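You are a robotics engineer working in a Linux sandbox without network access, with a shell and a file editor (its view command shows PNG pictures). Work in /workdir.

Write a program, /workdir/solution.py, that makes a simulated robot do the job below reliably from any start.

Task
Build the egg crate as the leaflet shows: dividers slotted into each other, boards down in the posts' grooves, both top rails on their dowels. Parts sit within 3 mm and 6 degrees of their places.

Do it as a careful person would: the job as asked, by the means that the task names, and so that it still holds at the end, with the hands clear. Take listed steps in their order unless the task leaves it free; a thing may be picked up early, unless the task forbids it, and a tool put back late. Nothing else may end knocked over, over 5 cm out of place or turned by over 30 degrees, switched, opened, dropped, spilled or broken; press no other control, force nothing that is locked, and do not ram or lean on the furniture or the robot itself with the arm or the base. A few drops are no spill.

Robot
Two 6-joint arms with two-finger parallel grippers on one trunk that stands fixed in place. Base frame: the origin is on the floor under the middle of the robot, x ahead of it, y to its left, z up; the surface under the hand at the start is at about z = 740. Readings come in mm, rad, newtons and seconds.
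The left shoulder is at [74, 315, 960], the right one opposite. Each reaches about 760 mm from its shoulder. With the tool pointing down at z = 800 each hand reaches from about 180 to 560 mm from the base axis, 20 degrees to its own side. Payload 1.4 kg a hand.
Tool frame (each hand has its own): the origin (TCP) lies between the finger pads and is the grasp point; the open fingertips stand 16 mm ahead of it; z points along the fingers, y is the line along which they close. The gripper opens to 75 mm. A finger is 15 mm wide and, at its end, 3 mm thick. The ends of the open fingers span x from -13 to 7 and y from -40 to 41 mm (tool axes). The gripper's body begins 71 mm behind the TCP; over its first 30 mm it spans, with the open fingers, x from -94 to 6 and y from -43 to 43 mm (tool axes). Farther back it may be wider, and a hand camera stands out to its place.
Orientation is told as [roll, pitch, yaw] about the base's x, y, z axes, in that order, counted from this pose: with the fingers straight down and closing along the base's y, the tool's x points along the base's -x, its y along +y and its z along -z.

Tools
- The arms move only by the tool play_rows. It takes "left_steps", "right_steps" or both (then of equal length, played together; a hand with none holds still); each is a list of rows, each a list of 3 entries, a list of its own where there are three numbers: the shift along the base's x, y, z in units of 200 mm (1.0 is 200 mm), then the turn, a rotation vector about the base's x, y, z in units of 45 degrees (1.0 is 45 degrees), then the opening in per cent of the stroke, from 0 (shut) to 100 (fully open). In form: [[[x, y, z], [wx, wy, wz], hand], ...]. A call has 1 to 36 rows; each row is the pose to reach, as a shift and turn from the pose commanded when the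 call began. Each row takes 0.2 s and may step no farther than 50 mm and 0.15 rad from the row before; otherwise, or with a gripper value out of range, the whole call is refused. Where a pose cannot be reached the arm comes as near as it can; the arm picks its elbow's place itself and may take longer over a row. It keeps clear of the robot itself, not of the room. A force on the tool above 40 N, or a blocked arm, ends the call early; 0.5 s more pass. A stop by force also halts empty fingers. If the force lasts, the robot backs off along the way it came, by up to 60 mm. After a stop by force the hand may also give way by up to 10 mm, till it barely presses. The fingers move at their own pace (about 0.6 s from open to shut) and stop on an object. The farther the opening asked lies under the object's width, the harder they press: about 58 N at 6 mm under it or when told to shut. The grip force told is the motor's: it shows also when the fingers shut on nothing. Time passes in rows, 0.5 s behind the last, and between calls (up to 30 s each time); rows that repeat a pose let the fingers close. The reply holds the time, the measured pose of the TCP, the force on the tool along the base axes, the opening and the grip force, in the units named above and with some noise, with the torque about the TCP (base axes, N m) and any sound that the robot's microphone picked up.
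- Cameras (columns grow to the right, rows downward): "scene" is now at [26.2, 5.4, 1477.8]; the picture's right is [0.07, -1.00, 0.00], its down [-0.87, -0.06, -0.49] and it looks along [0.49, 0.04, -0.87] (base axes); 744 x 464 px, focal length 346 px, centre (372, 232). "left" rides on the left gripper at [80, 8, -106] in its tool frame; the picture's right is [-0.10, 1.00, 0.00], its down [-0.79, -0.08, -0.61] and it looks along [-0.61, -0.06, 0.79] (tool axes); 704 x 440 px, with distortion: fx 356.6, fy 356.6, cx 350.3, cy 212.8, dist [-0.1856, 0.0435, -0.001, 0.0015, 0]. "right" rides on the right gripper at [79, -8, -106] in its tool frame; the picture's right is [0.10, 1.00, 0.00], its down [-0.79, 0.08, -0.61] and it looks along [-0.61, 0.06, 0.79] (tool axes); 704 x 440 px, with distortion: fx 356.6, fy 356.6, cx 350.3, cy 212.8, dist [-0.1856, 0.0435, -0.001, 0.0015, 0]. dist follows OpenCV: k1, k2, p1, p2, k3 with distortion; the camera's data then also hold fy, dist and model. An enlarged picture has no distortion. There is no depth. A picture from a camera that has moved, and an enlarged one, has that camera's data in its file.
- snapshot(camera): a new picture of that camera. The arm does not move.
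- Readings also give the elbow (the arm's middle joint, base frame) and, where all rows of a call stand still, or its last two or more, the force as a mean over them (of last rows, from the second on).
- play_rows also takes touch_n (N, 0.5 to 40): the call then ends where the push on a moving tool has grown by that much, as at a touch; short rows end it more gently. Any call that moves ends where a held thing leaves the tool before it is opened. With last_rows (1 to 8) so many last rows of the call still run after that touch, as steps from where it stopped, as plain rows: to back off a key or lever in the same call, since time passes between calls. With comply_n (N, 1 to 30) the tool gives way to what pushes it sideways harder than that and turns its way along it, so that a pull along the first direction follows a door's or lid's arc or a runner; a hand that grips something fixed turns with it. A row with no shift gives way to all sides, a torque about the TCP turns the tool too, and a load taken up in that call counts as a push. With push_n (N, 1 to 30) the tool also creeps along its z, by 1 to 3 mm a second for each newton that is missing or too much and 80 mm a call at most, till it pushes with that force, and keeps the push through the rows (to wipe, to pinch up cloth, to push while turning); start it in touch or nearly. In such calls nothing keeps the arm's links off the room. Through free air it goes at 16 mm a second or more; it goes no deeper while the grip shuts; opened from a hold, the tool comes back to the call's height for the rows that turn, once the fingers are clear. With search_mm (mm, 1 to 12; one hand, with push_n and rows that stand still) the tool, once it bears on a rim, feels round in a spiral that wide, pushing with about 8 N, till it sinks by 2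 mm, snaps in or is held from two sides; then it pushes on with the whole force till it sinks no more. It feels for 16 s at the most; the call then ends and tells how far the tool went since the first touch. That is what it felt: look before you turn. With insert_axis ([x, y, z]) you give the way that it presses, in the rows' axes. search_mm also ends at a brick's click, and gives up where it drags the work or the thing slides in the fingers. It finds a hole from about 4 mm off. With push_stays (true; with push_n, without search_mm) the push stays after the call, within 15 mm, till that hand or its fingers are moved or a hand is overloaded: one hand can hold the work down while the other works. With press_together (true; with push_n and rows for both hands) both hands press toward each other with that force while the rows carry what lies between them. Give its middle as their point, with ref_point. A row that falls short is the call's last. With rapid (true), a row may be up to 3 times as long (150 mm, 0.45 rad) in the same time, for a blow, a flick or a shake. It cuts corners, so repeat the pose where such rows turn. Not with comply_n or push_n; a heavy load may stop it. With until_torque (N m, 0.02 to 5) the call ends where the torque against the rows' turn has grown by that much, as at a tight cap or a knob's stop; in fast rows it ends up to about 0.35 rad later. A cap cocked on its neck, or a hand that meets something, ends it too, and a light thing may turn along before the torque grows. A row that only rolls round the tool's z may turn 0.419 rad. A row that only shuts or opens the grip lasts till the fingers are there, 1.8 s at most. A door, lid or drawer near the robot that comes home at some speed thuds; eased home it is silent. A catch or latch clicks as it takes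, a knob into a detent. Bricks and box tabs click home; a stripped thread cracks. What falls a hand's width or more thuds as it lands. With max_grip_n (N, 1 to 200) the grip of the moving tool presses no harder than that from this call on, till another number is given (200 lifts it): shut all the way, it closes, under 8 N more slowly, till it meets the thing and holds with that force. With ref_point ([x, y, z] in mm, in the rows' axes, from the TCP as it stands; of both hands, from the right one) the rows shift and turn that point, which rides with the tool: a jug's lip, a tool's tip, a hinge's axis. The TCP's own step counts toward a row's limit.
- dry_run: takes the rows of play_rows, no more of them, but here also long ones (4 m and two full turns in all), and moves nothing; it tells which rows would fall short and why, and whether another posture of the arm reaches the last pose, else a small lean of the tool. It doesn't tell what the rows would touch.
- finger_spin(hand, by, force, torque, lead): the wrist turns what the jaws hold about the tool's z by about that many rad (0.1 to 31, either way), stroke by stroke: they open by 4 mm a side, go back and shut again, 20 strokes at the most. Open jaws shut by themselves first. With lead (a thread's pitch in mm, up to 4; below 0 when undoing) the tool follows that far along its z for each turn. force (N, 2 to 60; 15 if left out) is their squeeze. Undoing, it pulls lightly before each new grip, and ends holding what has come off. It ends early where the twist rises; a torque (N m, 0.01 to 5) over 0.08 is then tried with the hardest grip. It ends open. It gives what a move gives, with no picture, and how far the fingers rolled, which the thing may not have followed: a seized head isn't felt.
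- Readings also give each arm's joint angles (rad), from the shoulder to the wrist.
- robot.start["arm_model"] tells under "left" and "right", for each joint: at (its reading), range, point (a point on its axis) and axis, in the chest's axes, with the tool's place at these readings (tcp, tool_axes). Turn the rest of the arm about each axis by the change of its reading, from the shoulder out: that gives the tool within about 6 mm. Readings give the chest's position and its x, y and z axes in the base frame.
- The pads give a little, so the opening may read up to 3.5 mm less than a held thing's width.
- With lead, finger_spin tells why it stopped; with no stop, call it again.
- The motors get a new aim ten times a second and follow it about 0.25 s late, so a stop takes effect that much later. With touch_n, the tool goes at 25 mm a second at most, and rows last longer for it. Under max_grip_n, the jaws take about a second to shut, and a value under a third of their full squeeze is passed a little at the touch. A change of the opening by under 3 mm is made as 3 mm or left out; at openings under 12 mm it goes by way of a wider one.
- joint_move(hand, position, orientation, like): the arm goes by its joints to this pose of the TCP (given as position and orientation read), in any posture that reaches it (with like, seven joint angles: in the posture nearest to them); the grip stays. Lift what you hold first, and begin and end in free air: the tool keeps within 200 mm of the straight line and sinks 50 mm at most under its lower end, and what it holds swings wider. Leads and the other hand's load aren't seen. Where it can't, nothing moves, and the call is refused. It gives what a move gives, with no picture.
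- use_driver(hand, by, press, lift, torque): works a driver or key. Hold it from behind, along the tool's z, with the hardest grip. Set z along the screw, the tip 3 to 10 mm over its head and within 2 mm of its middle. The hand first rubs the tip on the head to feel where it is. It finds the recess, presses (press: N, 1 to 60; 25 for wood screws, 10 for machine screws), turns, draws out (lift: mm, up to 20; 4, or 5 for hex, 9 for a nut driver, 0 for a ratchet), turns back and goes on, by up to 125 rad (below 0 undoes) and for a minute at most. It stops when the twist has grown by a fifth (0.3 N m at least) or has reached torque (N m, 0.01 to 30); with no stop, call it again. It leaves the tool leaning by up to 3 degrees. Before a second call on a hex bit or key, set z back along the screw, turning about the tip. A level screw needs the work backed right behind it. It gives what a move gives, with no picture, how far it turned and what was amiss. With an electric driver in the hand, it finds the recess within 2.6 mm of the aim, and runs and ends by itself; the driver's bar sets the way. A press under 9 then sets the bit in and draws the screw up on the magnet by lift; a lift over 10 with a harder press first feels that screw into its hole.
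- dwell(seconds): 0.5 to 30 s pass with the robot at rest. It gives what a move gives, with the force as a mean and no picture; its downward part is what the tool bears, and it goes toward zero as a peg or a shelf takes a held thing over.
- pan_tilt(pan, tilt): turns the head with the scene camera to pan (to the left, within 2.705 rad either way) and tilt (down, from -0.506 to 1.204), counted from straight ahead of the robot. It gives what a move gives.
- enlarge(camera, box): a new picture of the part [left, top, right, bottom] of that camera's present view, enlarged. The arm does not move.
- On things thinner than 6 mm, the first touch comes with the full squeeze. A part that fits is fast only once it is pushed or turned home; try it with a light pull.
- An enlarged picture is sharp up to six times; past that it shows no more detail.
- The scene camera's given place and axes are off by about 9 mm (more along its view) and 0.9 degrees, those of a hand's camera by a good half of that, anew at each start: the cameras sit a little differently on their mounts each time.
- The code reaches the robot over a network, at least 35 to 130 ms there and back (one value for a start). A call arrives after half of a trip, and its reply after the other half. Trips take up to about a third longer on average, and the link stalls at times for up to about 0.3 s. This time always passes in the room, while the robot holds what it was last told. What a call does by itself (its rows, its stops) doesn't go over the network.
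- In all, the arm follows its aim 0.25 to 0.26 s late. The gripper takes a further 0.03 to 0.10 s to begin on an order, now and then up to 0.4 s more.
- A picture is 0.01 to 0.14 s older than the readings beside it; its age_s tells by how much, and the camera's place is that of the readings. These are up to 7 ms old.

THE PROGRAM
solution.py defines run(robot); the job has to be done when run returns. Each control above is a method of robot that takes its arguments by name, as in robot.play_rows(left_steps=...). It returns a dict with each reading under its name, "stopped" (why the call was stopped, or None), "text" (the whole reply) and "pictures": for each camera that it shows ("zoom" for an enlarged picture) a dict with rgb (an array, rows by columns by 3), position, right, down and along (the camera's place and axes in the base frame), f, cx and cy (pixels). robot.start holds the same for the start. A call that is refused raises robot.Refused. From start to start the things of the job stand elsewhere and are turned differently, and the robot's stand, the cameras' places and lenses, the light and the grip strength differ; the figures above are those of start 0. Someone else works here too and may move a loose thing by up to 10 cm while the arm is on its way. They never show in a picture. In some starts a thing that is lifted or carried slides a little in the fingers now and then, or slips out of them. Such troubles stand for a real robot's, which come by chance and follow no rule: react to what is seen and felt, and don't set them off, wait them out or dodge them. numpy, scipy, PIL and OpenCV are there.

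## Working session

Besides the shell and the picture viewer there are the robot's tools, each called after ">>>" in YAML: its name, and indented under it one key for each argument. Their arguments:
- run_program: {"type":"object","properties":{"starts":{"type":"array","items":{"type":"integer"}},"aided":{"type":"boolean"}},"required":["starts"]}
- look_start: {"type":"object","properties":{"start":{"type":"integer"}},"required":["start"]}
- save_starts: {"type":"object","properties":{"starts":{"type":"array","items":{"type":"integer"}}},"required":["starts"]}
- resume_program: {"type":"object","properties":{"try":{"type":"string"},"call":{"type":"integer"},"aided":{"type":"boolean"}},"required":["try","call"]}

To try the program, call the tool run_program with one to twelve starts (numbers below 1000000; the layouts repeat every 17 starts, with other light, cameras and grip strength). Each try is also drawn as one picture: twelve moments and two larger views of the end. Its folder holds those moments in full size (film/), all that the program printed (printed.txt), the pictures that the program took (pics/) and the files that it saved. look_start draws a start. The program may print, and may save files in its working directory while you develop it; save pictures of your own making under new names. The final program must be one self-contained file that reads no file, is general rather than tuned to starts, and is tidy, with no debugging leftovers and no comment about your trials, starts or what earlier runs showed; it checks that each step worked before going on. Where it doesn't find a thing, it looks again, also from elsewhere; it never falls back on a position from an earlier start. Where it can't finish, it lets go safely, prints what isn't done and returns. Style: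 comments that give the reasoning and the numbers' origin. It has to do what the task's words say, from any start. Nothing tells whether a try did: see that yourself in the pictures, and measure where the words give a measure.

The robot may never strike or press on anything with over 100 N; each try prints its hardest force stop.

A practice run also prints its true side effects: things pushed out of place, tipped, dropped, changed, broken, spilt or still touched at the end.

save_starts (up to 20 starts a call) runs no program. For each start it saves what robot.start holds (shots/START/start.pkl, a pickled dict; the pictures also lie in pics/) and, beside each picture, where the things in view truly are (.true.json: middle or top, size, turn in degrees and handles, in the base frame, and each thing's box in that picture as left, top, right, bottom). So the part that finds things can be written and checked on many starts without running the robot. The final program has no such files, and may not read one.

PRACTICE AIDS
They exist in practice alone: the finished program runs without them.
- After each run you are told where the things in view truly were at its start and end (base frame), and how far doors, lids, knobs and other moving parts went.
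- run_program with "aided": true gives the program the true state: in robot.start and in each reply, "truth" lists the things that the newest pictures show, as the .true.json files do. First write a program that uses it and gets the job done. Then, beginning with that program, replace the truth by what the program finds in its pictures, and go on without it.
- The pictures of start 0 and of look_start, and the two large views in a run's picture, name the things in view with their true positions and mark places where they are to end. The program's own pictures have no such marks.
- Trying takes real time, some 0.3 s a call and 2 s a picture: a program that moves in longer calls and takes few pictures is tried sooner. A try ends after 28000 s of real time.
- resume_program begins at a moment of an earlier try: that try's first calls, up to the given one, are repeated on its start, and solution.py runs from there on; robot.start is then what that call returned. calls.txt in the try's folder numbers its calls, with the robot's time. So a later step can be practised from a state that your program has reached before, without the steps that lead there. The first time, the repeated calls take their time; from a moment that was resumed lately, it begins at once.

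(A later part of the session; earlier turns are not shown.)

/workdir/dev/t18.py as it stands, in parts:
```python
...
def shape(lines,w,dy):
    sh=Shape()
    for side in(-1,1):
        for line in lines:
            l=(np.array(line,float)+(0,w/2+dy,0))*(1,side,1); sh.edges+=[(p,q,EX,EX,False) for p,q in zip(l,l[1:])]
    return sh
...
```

View /workdir/runs/035_start143/film.png

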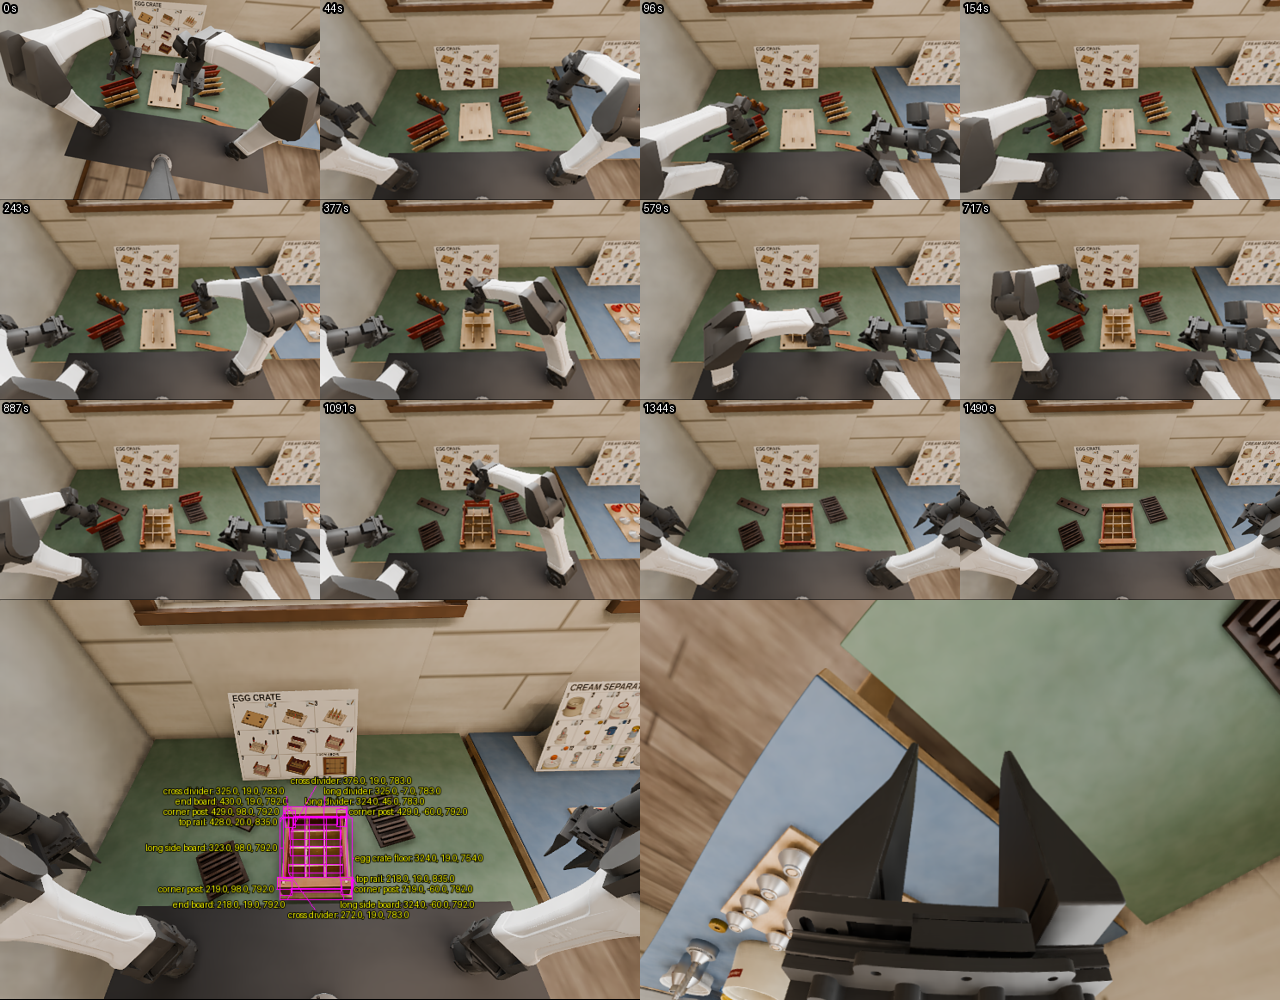

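```bash
cd /workdir && export OMP_NUM_THREADS=1 && python3 - <<'EOF'
import cv2,glob,numpy as np
ims=[]
for s in range(136,148):
    z=sorted(glob.glob(f'runs/035_start{s}/pics/*_zoom.png'),key=lambda p:int(p.split('/')[-1].split('_')[0]))
    f=glob.glob(f'runs/035_start{s}/film/11_*.png')[0]
    im=cv2.imread(f); h,w=im.shape[:2]
    im=cv2.resize(im[int(h*.2):int(h*.85),int(w*.17):int(w*.83)],(480,300),interpolation=cv2.INTER_AREA)
    cv2.putText(im,str(s),(5,22),0,.7,(255,255,255),2); ims.append(im); print(s,(h,w),z[-1].split('/')[-1])
cv2.imwrite('dev/ends35.png',np.vstack([np.hstack(ims[i:i+3]) for i in range(0,12,3)]))
EOF
grep -v "play_rows$\|enlarge$\|snapshot$" runs/035_start144/calls.txt | cut -c1-160 | head -30
```

```text
136 (400, 640) 1582_zoom.png
137 (400, 640) 1508_zoom.png
138 (400, 640) 1522_zoom.png
139 (400, 640) 1422_zoom.png
140 (400, 640) 1433_zoom.png
141 (400, 640) 1840_zoom.png
142 (400, 640) 1578_zoom.png
143 (400, 640) 1396_zoom.png
144 (400, 640) 1755_zoom.png
145 (400, 640) 1389_zoom.png
146 (400, 640) 1578_zoom.png
147 (400, 640) 1488_zoom.png
1 1.0 s joint_move
3 5.1 s joint_move
5 9.2 s pan_tilt
6 10.3 s dwell
43 81.9 s dwell
44 82.7 s joint_move
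45 83.5 s joint_move
1689 1899.2 s dwell
1692 1910.8 s dwell
```

View /workdir/dev/ends35.png

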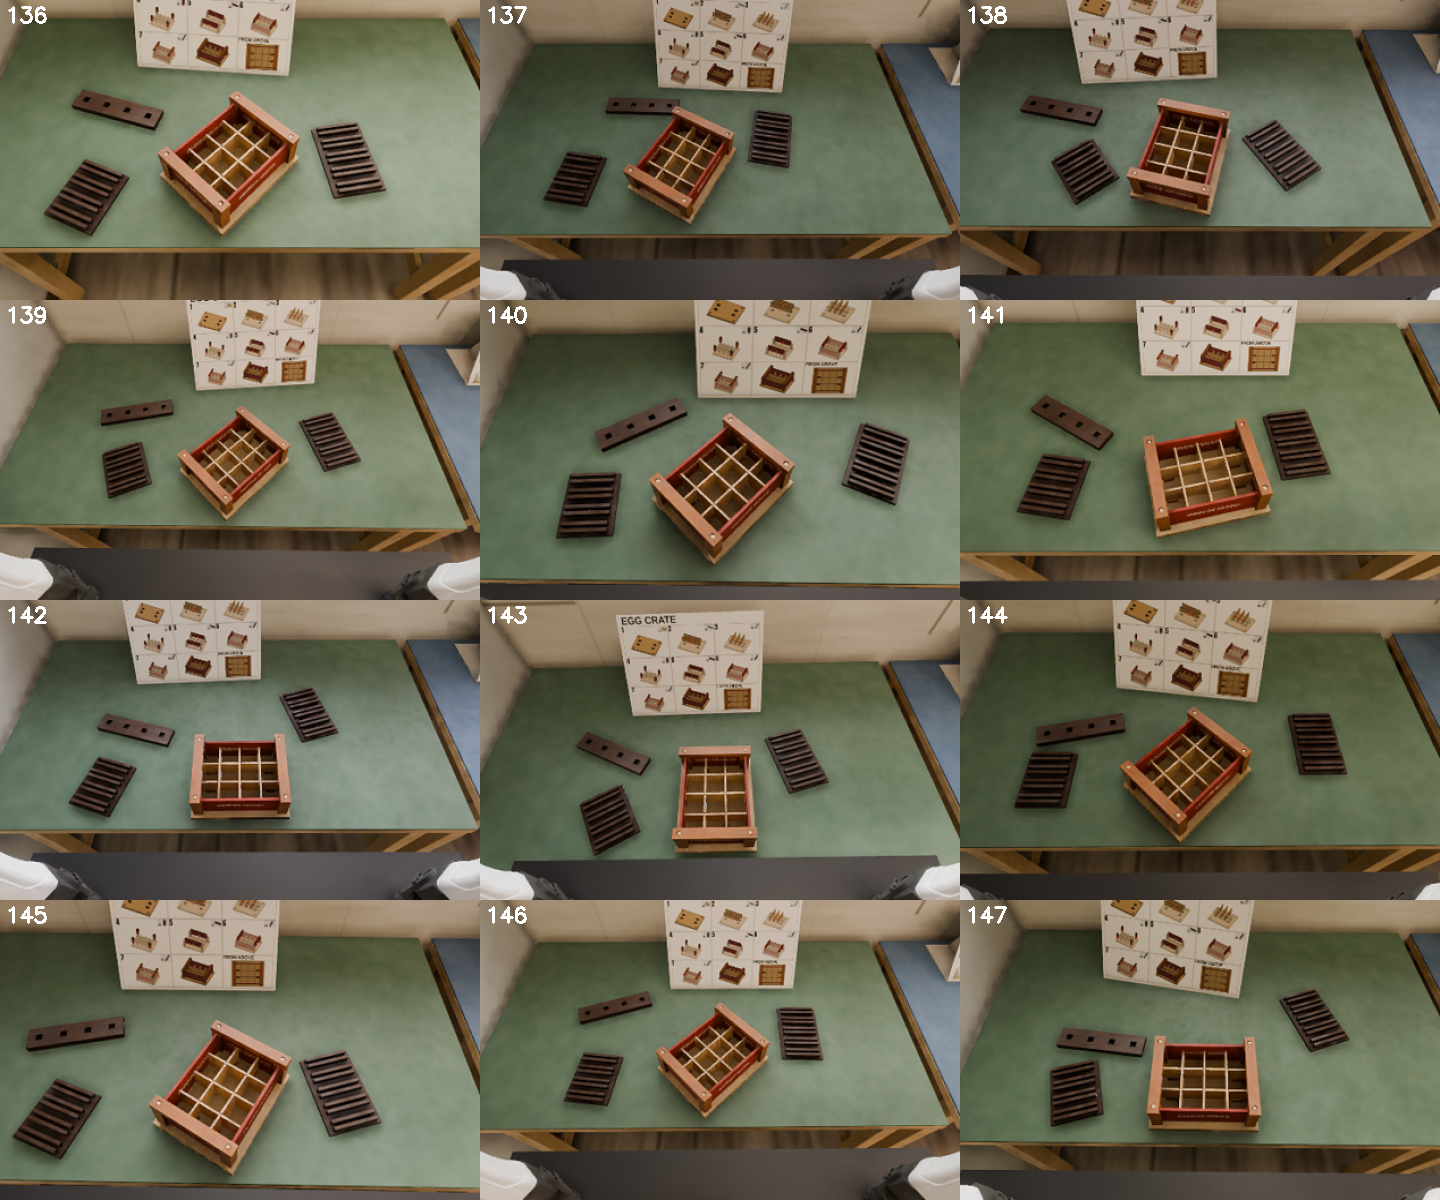

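```bash
cd /workdir && ls runs/035_start144/pics | grep "_scene.png" | sort -n | tr '\n' ' '; echo; cmp solution.py runs/035_start144/solution.py && echo same-as-tried; sed -n 1,40p solution.py; grep -n -i "start [0-9]\|trial\|run 0\|earlier run\|layout\|todo\|pickle\|import " solution.py; grep -n "print(" solution.py; python3 -m pyflakes solution.py 2>&1 | head; tail -75 solution.py
```

```text
000_scene.png 009_scene.png 064_scene.png 070_scene.png 
same-as-tried
"""Builds the egg crate: long dividers, cross dividers, posts, side boards, end boards and rails, in that order.

The fits leave about half a millimetre, while the arms' readings are off by centimetres. So every
thing has a model whose edges are fitted to the pictures, and each fit also corrects a model of the
arm's errors. The floor is first slid to where both hands reach all round it. Each part is then lined up
over its guides, fed through them rim by rim, let go and measured. After a slip, or when something
has been moved, the hands get clear, everything is found again and the work goes on from there.
"""
from contextlib import suppress
from functools import cache, partial
from itertools import permutations, product

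import cv2
import numpy as np
from scipy.linalg import block_diag
from scipy.spatial.distance import cdist
from scipy.spatial.transform import Rotation

# ----------------------------------------------------------------------------
# Poses: 4 x 4 matrices, millimetres and radians
# ----------------------------------------------------------------------------
DEG = np.pi / 180
EX, EY, EZ = np.eye(3)


def unit(v):
    v = np.asarray(v, float)
    return v / np.maximum(np.linalg.norm(v, axis=-1, keepdims=True), 1e-12)


def rot(vector):
    return cv2.Rodrigues(np.asarray(vector, float))[0]


def rotvec(R):
    return Rotation.from_matrix(R).as_rotvec()


def pose(p=(0, 0, 0), R=None):
    T = np.eye(4)
9:from contextlib import suppress
10:from functools import cache, partial
11:from itertools import permutations, product
13:import cv2
14:import numpy as np
15:from scipy.linalg import block_diag
16:from scipy.spatial.distance import cdist
17:from scipy.spatial.transform import Rotation
1219:                print(f"The {self.name} arm stopped: {stopped}")
1781:def footprint(thing, family):
1979:        balls = carried(poses, footprint(thing, self.family(thing)))
2040:        swept = carried(path, footprint(thing, self.family(thing)))
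2777:        print("Not built in: " + ", ".join(left) if left else "The crate is built.")
2791:            print("Trouble:", why)
python3.13: No module named pyflakes
        count, share = support(fit(views, [part], screens, {part: loose}, (2, 1))[0])
        return count > 40 and share > least

    def find_fallen(self, part):
        """Looks for a missing part from the head, and then with a hand from one side after another."""
        kind, last, chart = part.kind, part.world, height_chart(self.things)
        for arm in self.arms:
            self.park(arm)
        clues = [self.clues(self.view(), kind)]
        for reach in (80, 80, 160, 300):
            spot = (locate(kind, clues, chart, self.open_table, last, reach, self.rng)[0] @ kind.middle)[:3, 3]
            views = [self.view(None, spot + box_points(np.full(3, -110), np.full(3, 110), 1e3) * (1, 1, 0.3))]
            clues.append(self.clues(views[0], kind))
            part.local, score = locate(kind, [clues[0], clues[-1]], chart, self.open_table, last, reach, self.rng)
            # On the open table one view is enough, and a hand would see nothing there to tell its own place by.
            if score > 1 and part.over_table()[3] < 9:
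                part.rest_on_table()
                free = clearance(carried(part.world, outline_balls(part)), self.things, table=0) > 0
                if free and self.bears_out(part, views, part.doubt, 0.65):
                    break
            cost, goal, arm = self.overlook(part, [c.view.camera.world[:3, 3] for c in clues])
            if cost > NEVER / 2:
                continue
            arm.open_to(STROKE)
            self.travel(arm, goal)
            views.append(self.view(arm))
            with suppress(Changed):
                self.look(views[::-1])
            views[1].camera = Frame(arm.camera.world)
            clues.append(self.clues(views[1], kind))
            part.local, score = locate(kind, clues[1:], chart, self.open_table, last, reach, self.rng)
            if score > 0.5 and self.bears_out(part, views, doubt(1.5, 1.5, kind.middle), 0.5):
                break
            self.park(arm)
        else:
            part.local = last
            raise Halt(f"the {part.name} could not be found")
        self.adopt(part)
        self.seat(part)

    def abandon(self, arm):
        """Lays a held part aside or, failing that, lowers it where it is till it touches, and lets go."""
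        if arm.held:
            with suppress(*self.troubles):
                self.set_aside(arm)
        if arm.held:
            with suppress(*self.troubles):
                down = shifted(arm.hand.world, EZ * (TABLE - corners(arm.held)[:, 2].min()))
                arm.play(drawn_in(arm.line(arm.hand.world, down)), touch_n=15)
            self.let_go(arm)
            self.withdraw(arm)

    def finish(self):
        """Lets go of whatever is still held, takes the hands away and tells what is left."""
        for step in (self.get_clear, *[partial(self.abandon, arm) for arm in self.arms], self.get_clear):
            with suppress(*self.troubles):
                step()
        left = [f"{len(self.vacant(kind))} {kind.name}" for kind in self.undone()]
        print("Not built in: " + ", ".join(left) if left else "The crate is built.")


def run(robot):
    job, trouble = Job(robot), None
    for _ in range(14):
        try:
            if not job.ready:
                job.prepare()
            elif trouble:
                job.recover(trouble)
            job.build()
            break
        except job.troubles as why:
            print("Trouble:", why)
            trouble = why
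    job.finish()
```

```bash
cd /workdir && export OMP_NUM_THREADS=1 && awk '$2>1230 && !a{print;a=1} $2>1605 && !b{print;b=1}' runs/035_start144/calls.txt; python3 - <<'EOF'
import cv2,glob,numpy as np
n=lambda p:int(p.split('/')[-1].split('_')[0])
z=[p for p in sorted(glob.glob('runs/035_start144/pics/*_zoom.png'),key=n) if 1180<=n(p)<=1620]
print(len(z)); z=[z[int(i)] for i in np.linspace(0,len(z)-1,36)]
ims=[]
for p in z:
    im=cv2.resize(cv2.imread(p),(280,180),interpolation=cv2.INTER_AREA); cv2.putText(im,str(n(p)),(4,16),0,.5,(255,255,255),1); ims.append(im)
cv2.imwrite('dev/slip144.png',np.vstack([np.hstack(ims[i:i+6]) for i in range(0,36,6)]))
EOF
```

```text
1089 1230.8 s play_rows
1417 1605.9 s play_rows
100
```

View /workdir/dev/slip144.png

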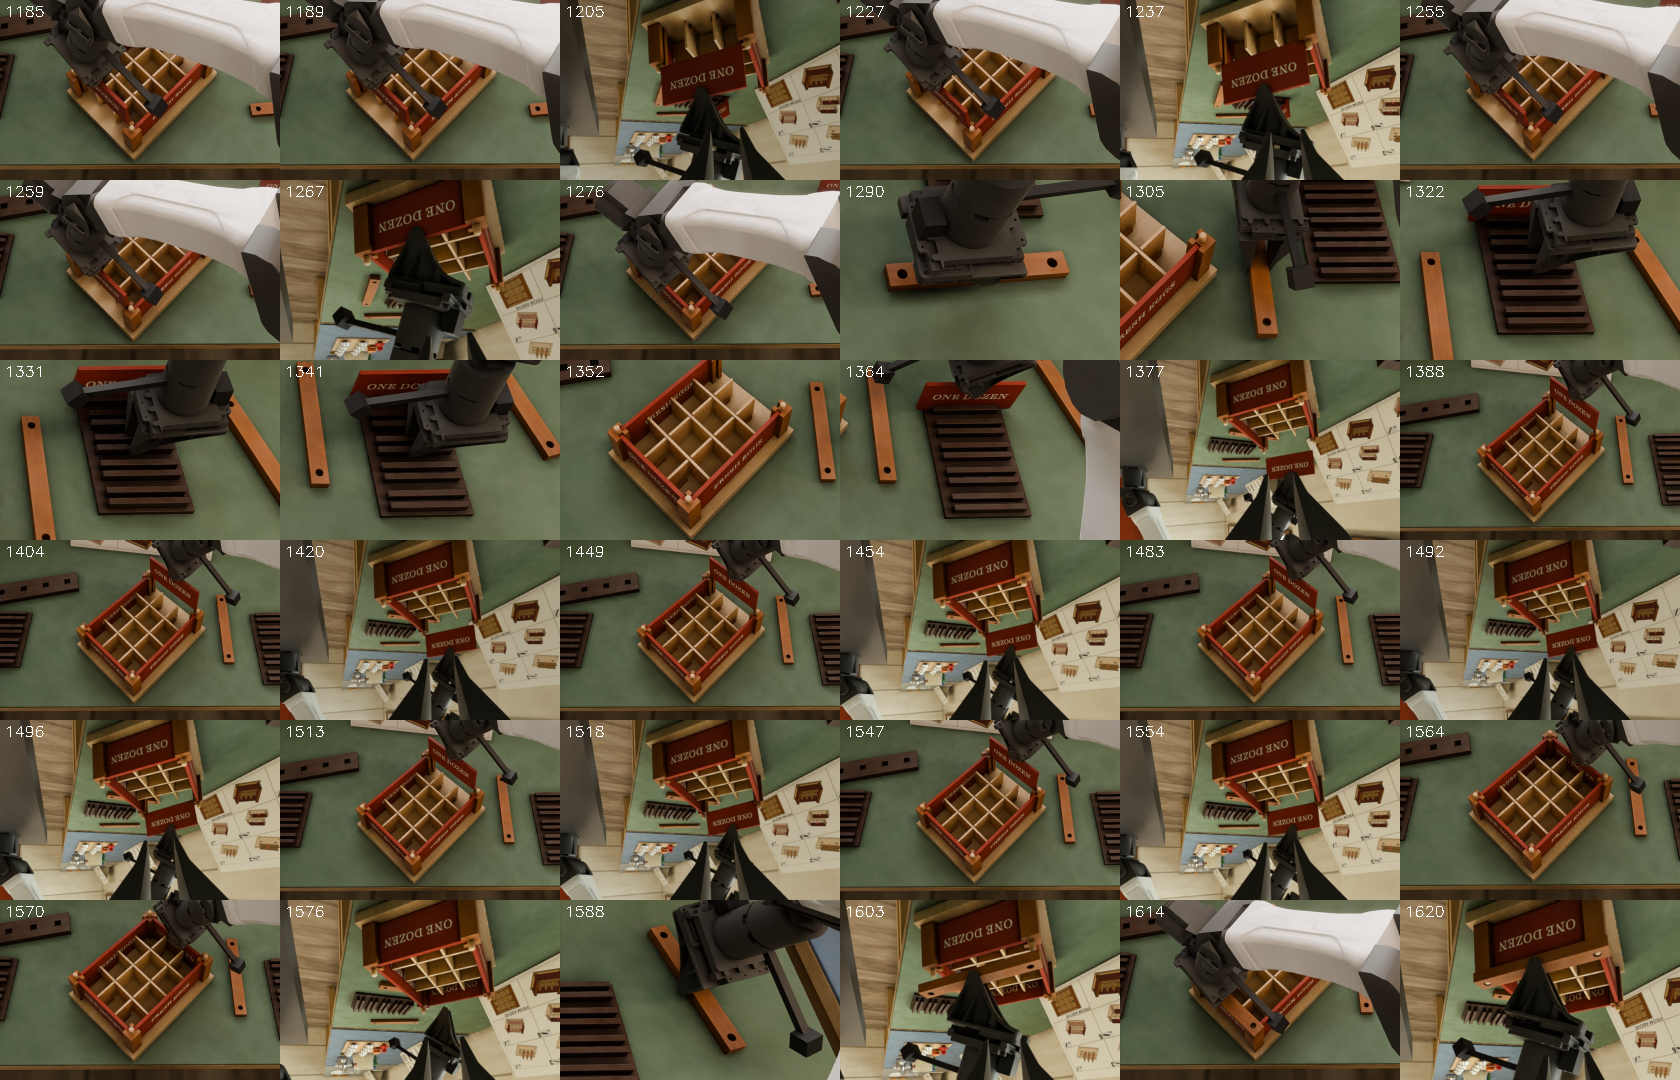

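```bash
cd /workdir && export OMP_NUM_THREADS=1 && sed -n 44,75p runs/035_start144/calls.txt | tr '\n' ';'; python3 - <<'EOF'
import cv2,glob,numpy as np
n=lambda p:int(p.split('/')[-1].split('_')[0])
z=[p for p in sorted(glob.glob('runs/035_start144/pics/*.png'),key=n) if 50<=n(p)<=92]
print(len(z)); z=z[:20]
ims=[]
for p in z:
    im=cv2.resize(cv2.imread(p),(320,205),interpolation=cv2.INTER_AREA); cv2.putText(im,p.split('/')[-1][:-4],(4,16),0,.5,(255,255,255),1); ims.append(im)
ims+=[ims[0]*0]*(20-len(ims))
cv2.imwrite('dev/slip144b.png',np.vstack([np.hstack(ims[i:i+5]) for i in range(0,20,5)]))
EOF
```

```text
44 82.7 s joint_move;45 83.5 s joint_move;46 84.5 s play_rows;47 85.9 s play_rows;48 87.9 s play_rows;49 91.9 s play_rows;50 92.0 s snapshot;51 92.2 s enlarge;52 92.4 s enlarge;53 92.6 s enlarge;54 92.8 s enlarge;55 93.0 s enlarge;56 93.1 s snapshot;57 96.1 s enlarge;58 109.9 s play_rows;59 114.0 s play_rows;60 115.6 s play_rows;61 115.7 s snapshot;62 115.8 s enlarge;63 118.0 s play_rows;64 118.1 s snapshot;65 118.2 s enlarge;66 120.7 s play_rows;67 120.8 s snapshot;68 120.9 s enlarge;69 122.6 s play_rows;70 124.4 s play_rows;71 126.3 s play_rows;72 126.4 s snapshot;73 126.6 s enlarge;74 129.4 s play_rows;75 132.6 s play_rows;18
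```

View /workdir/dev/slip144b.png

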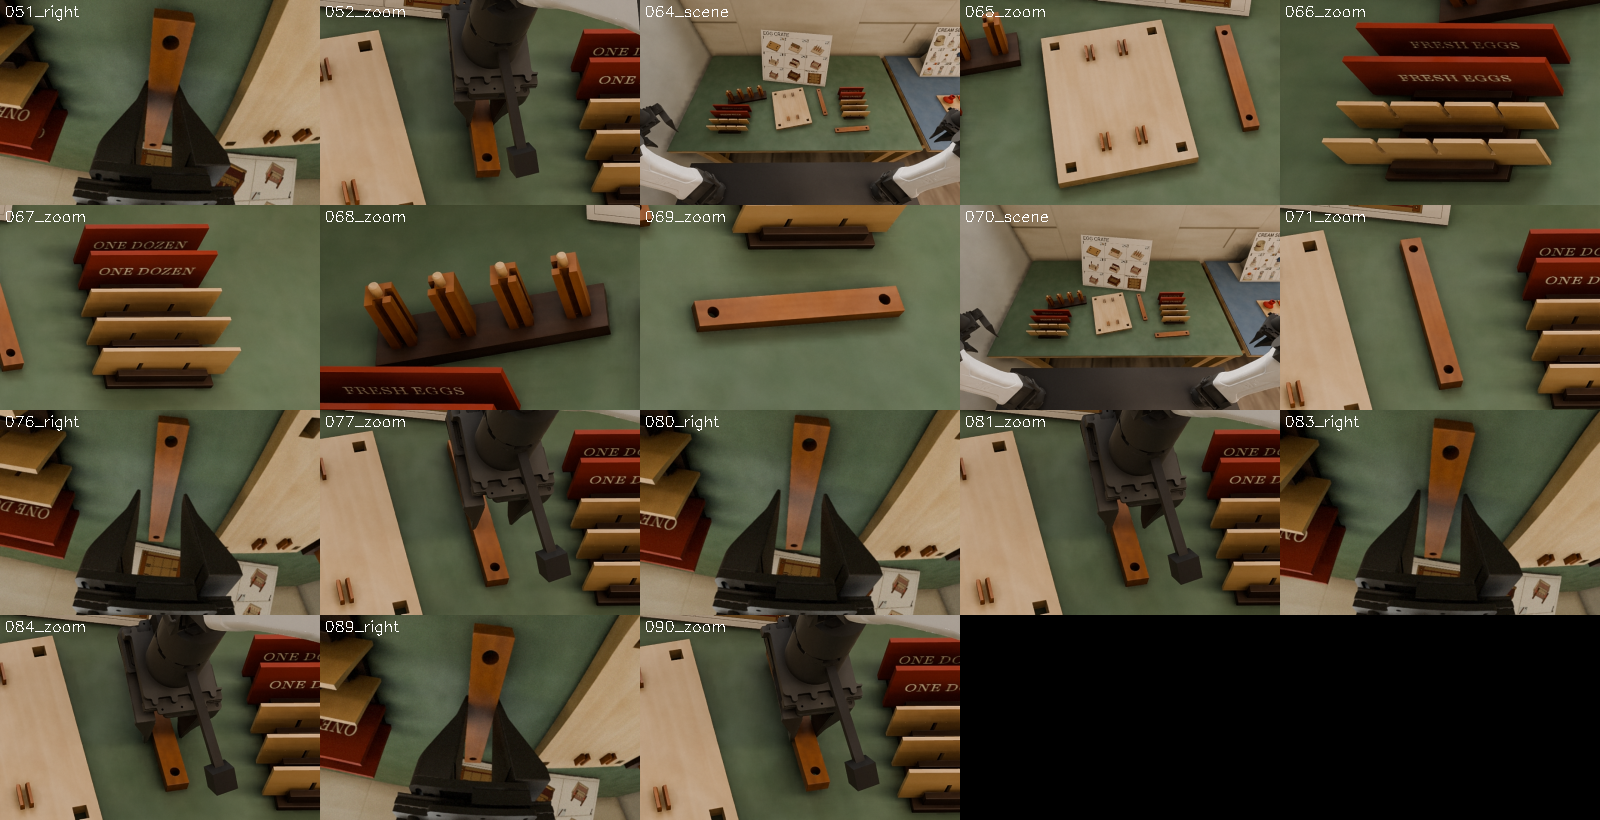

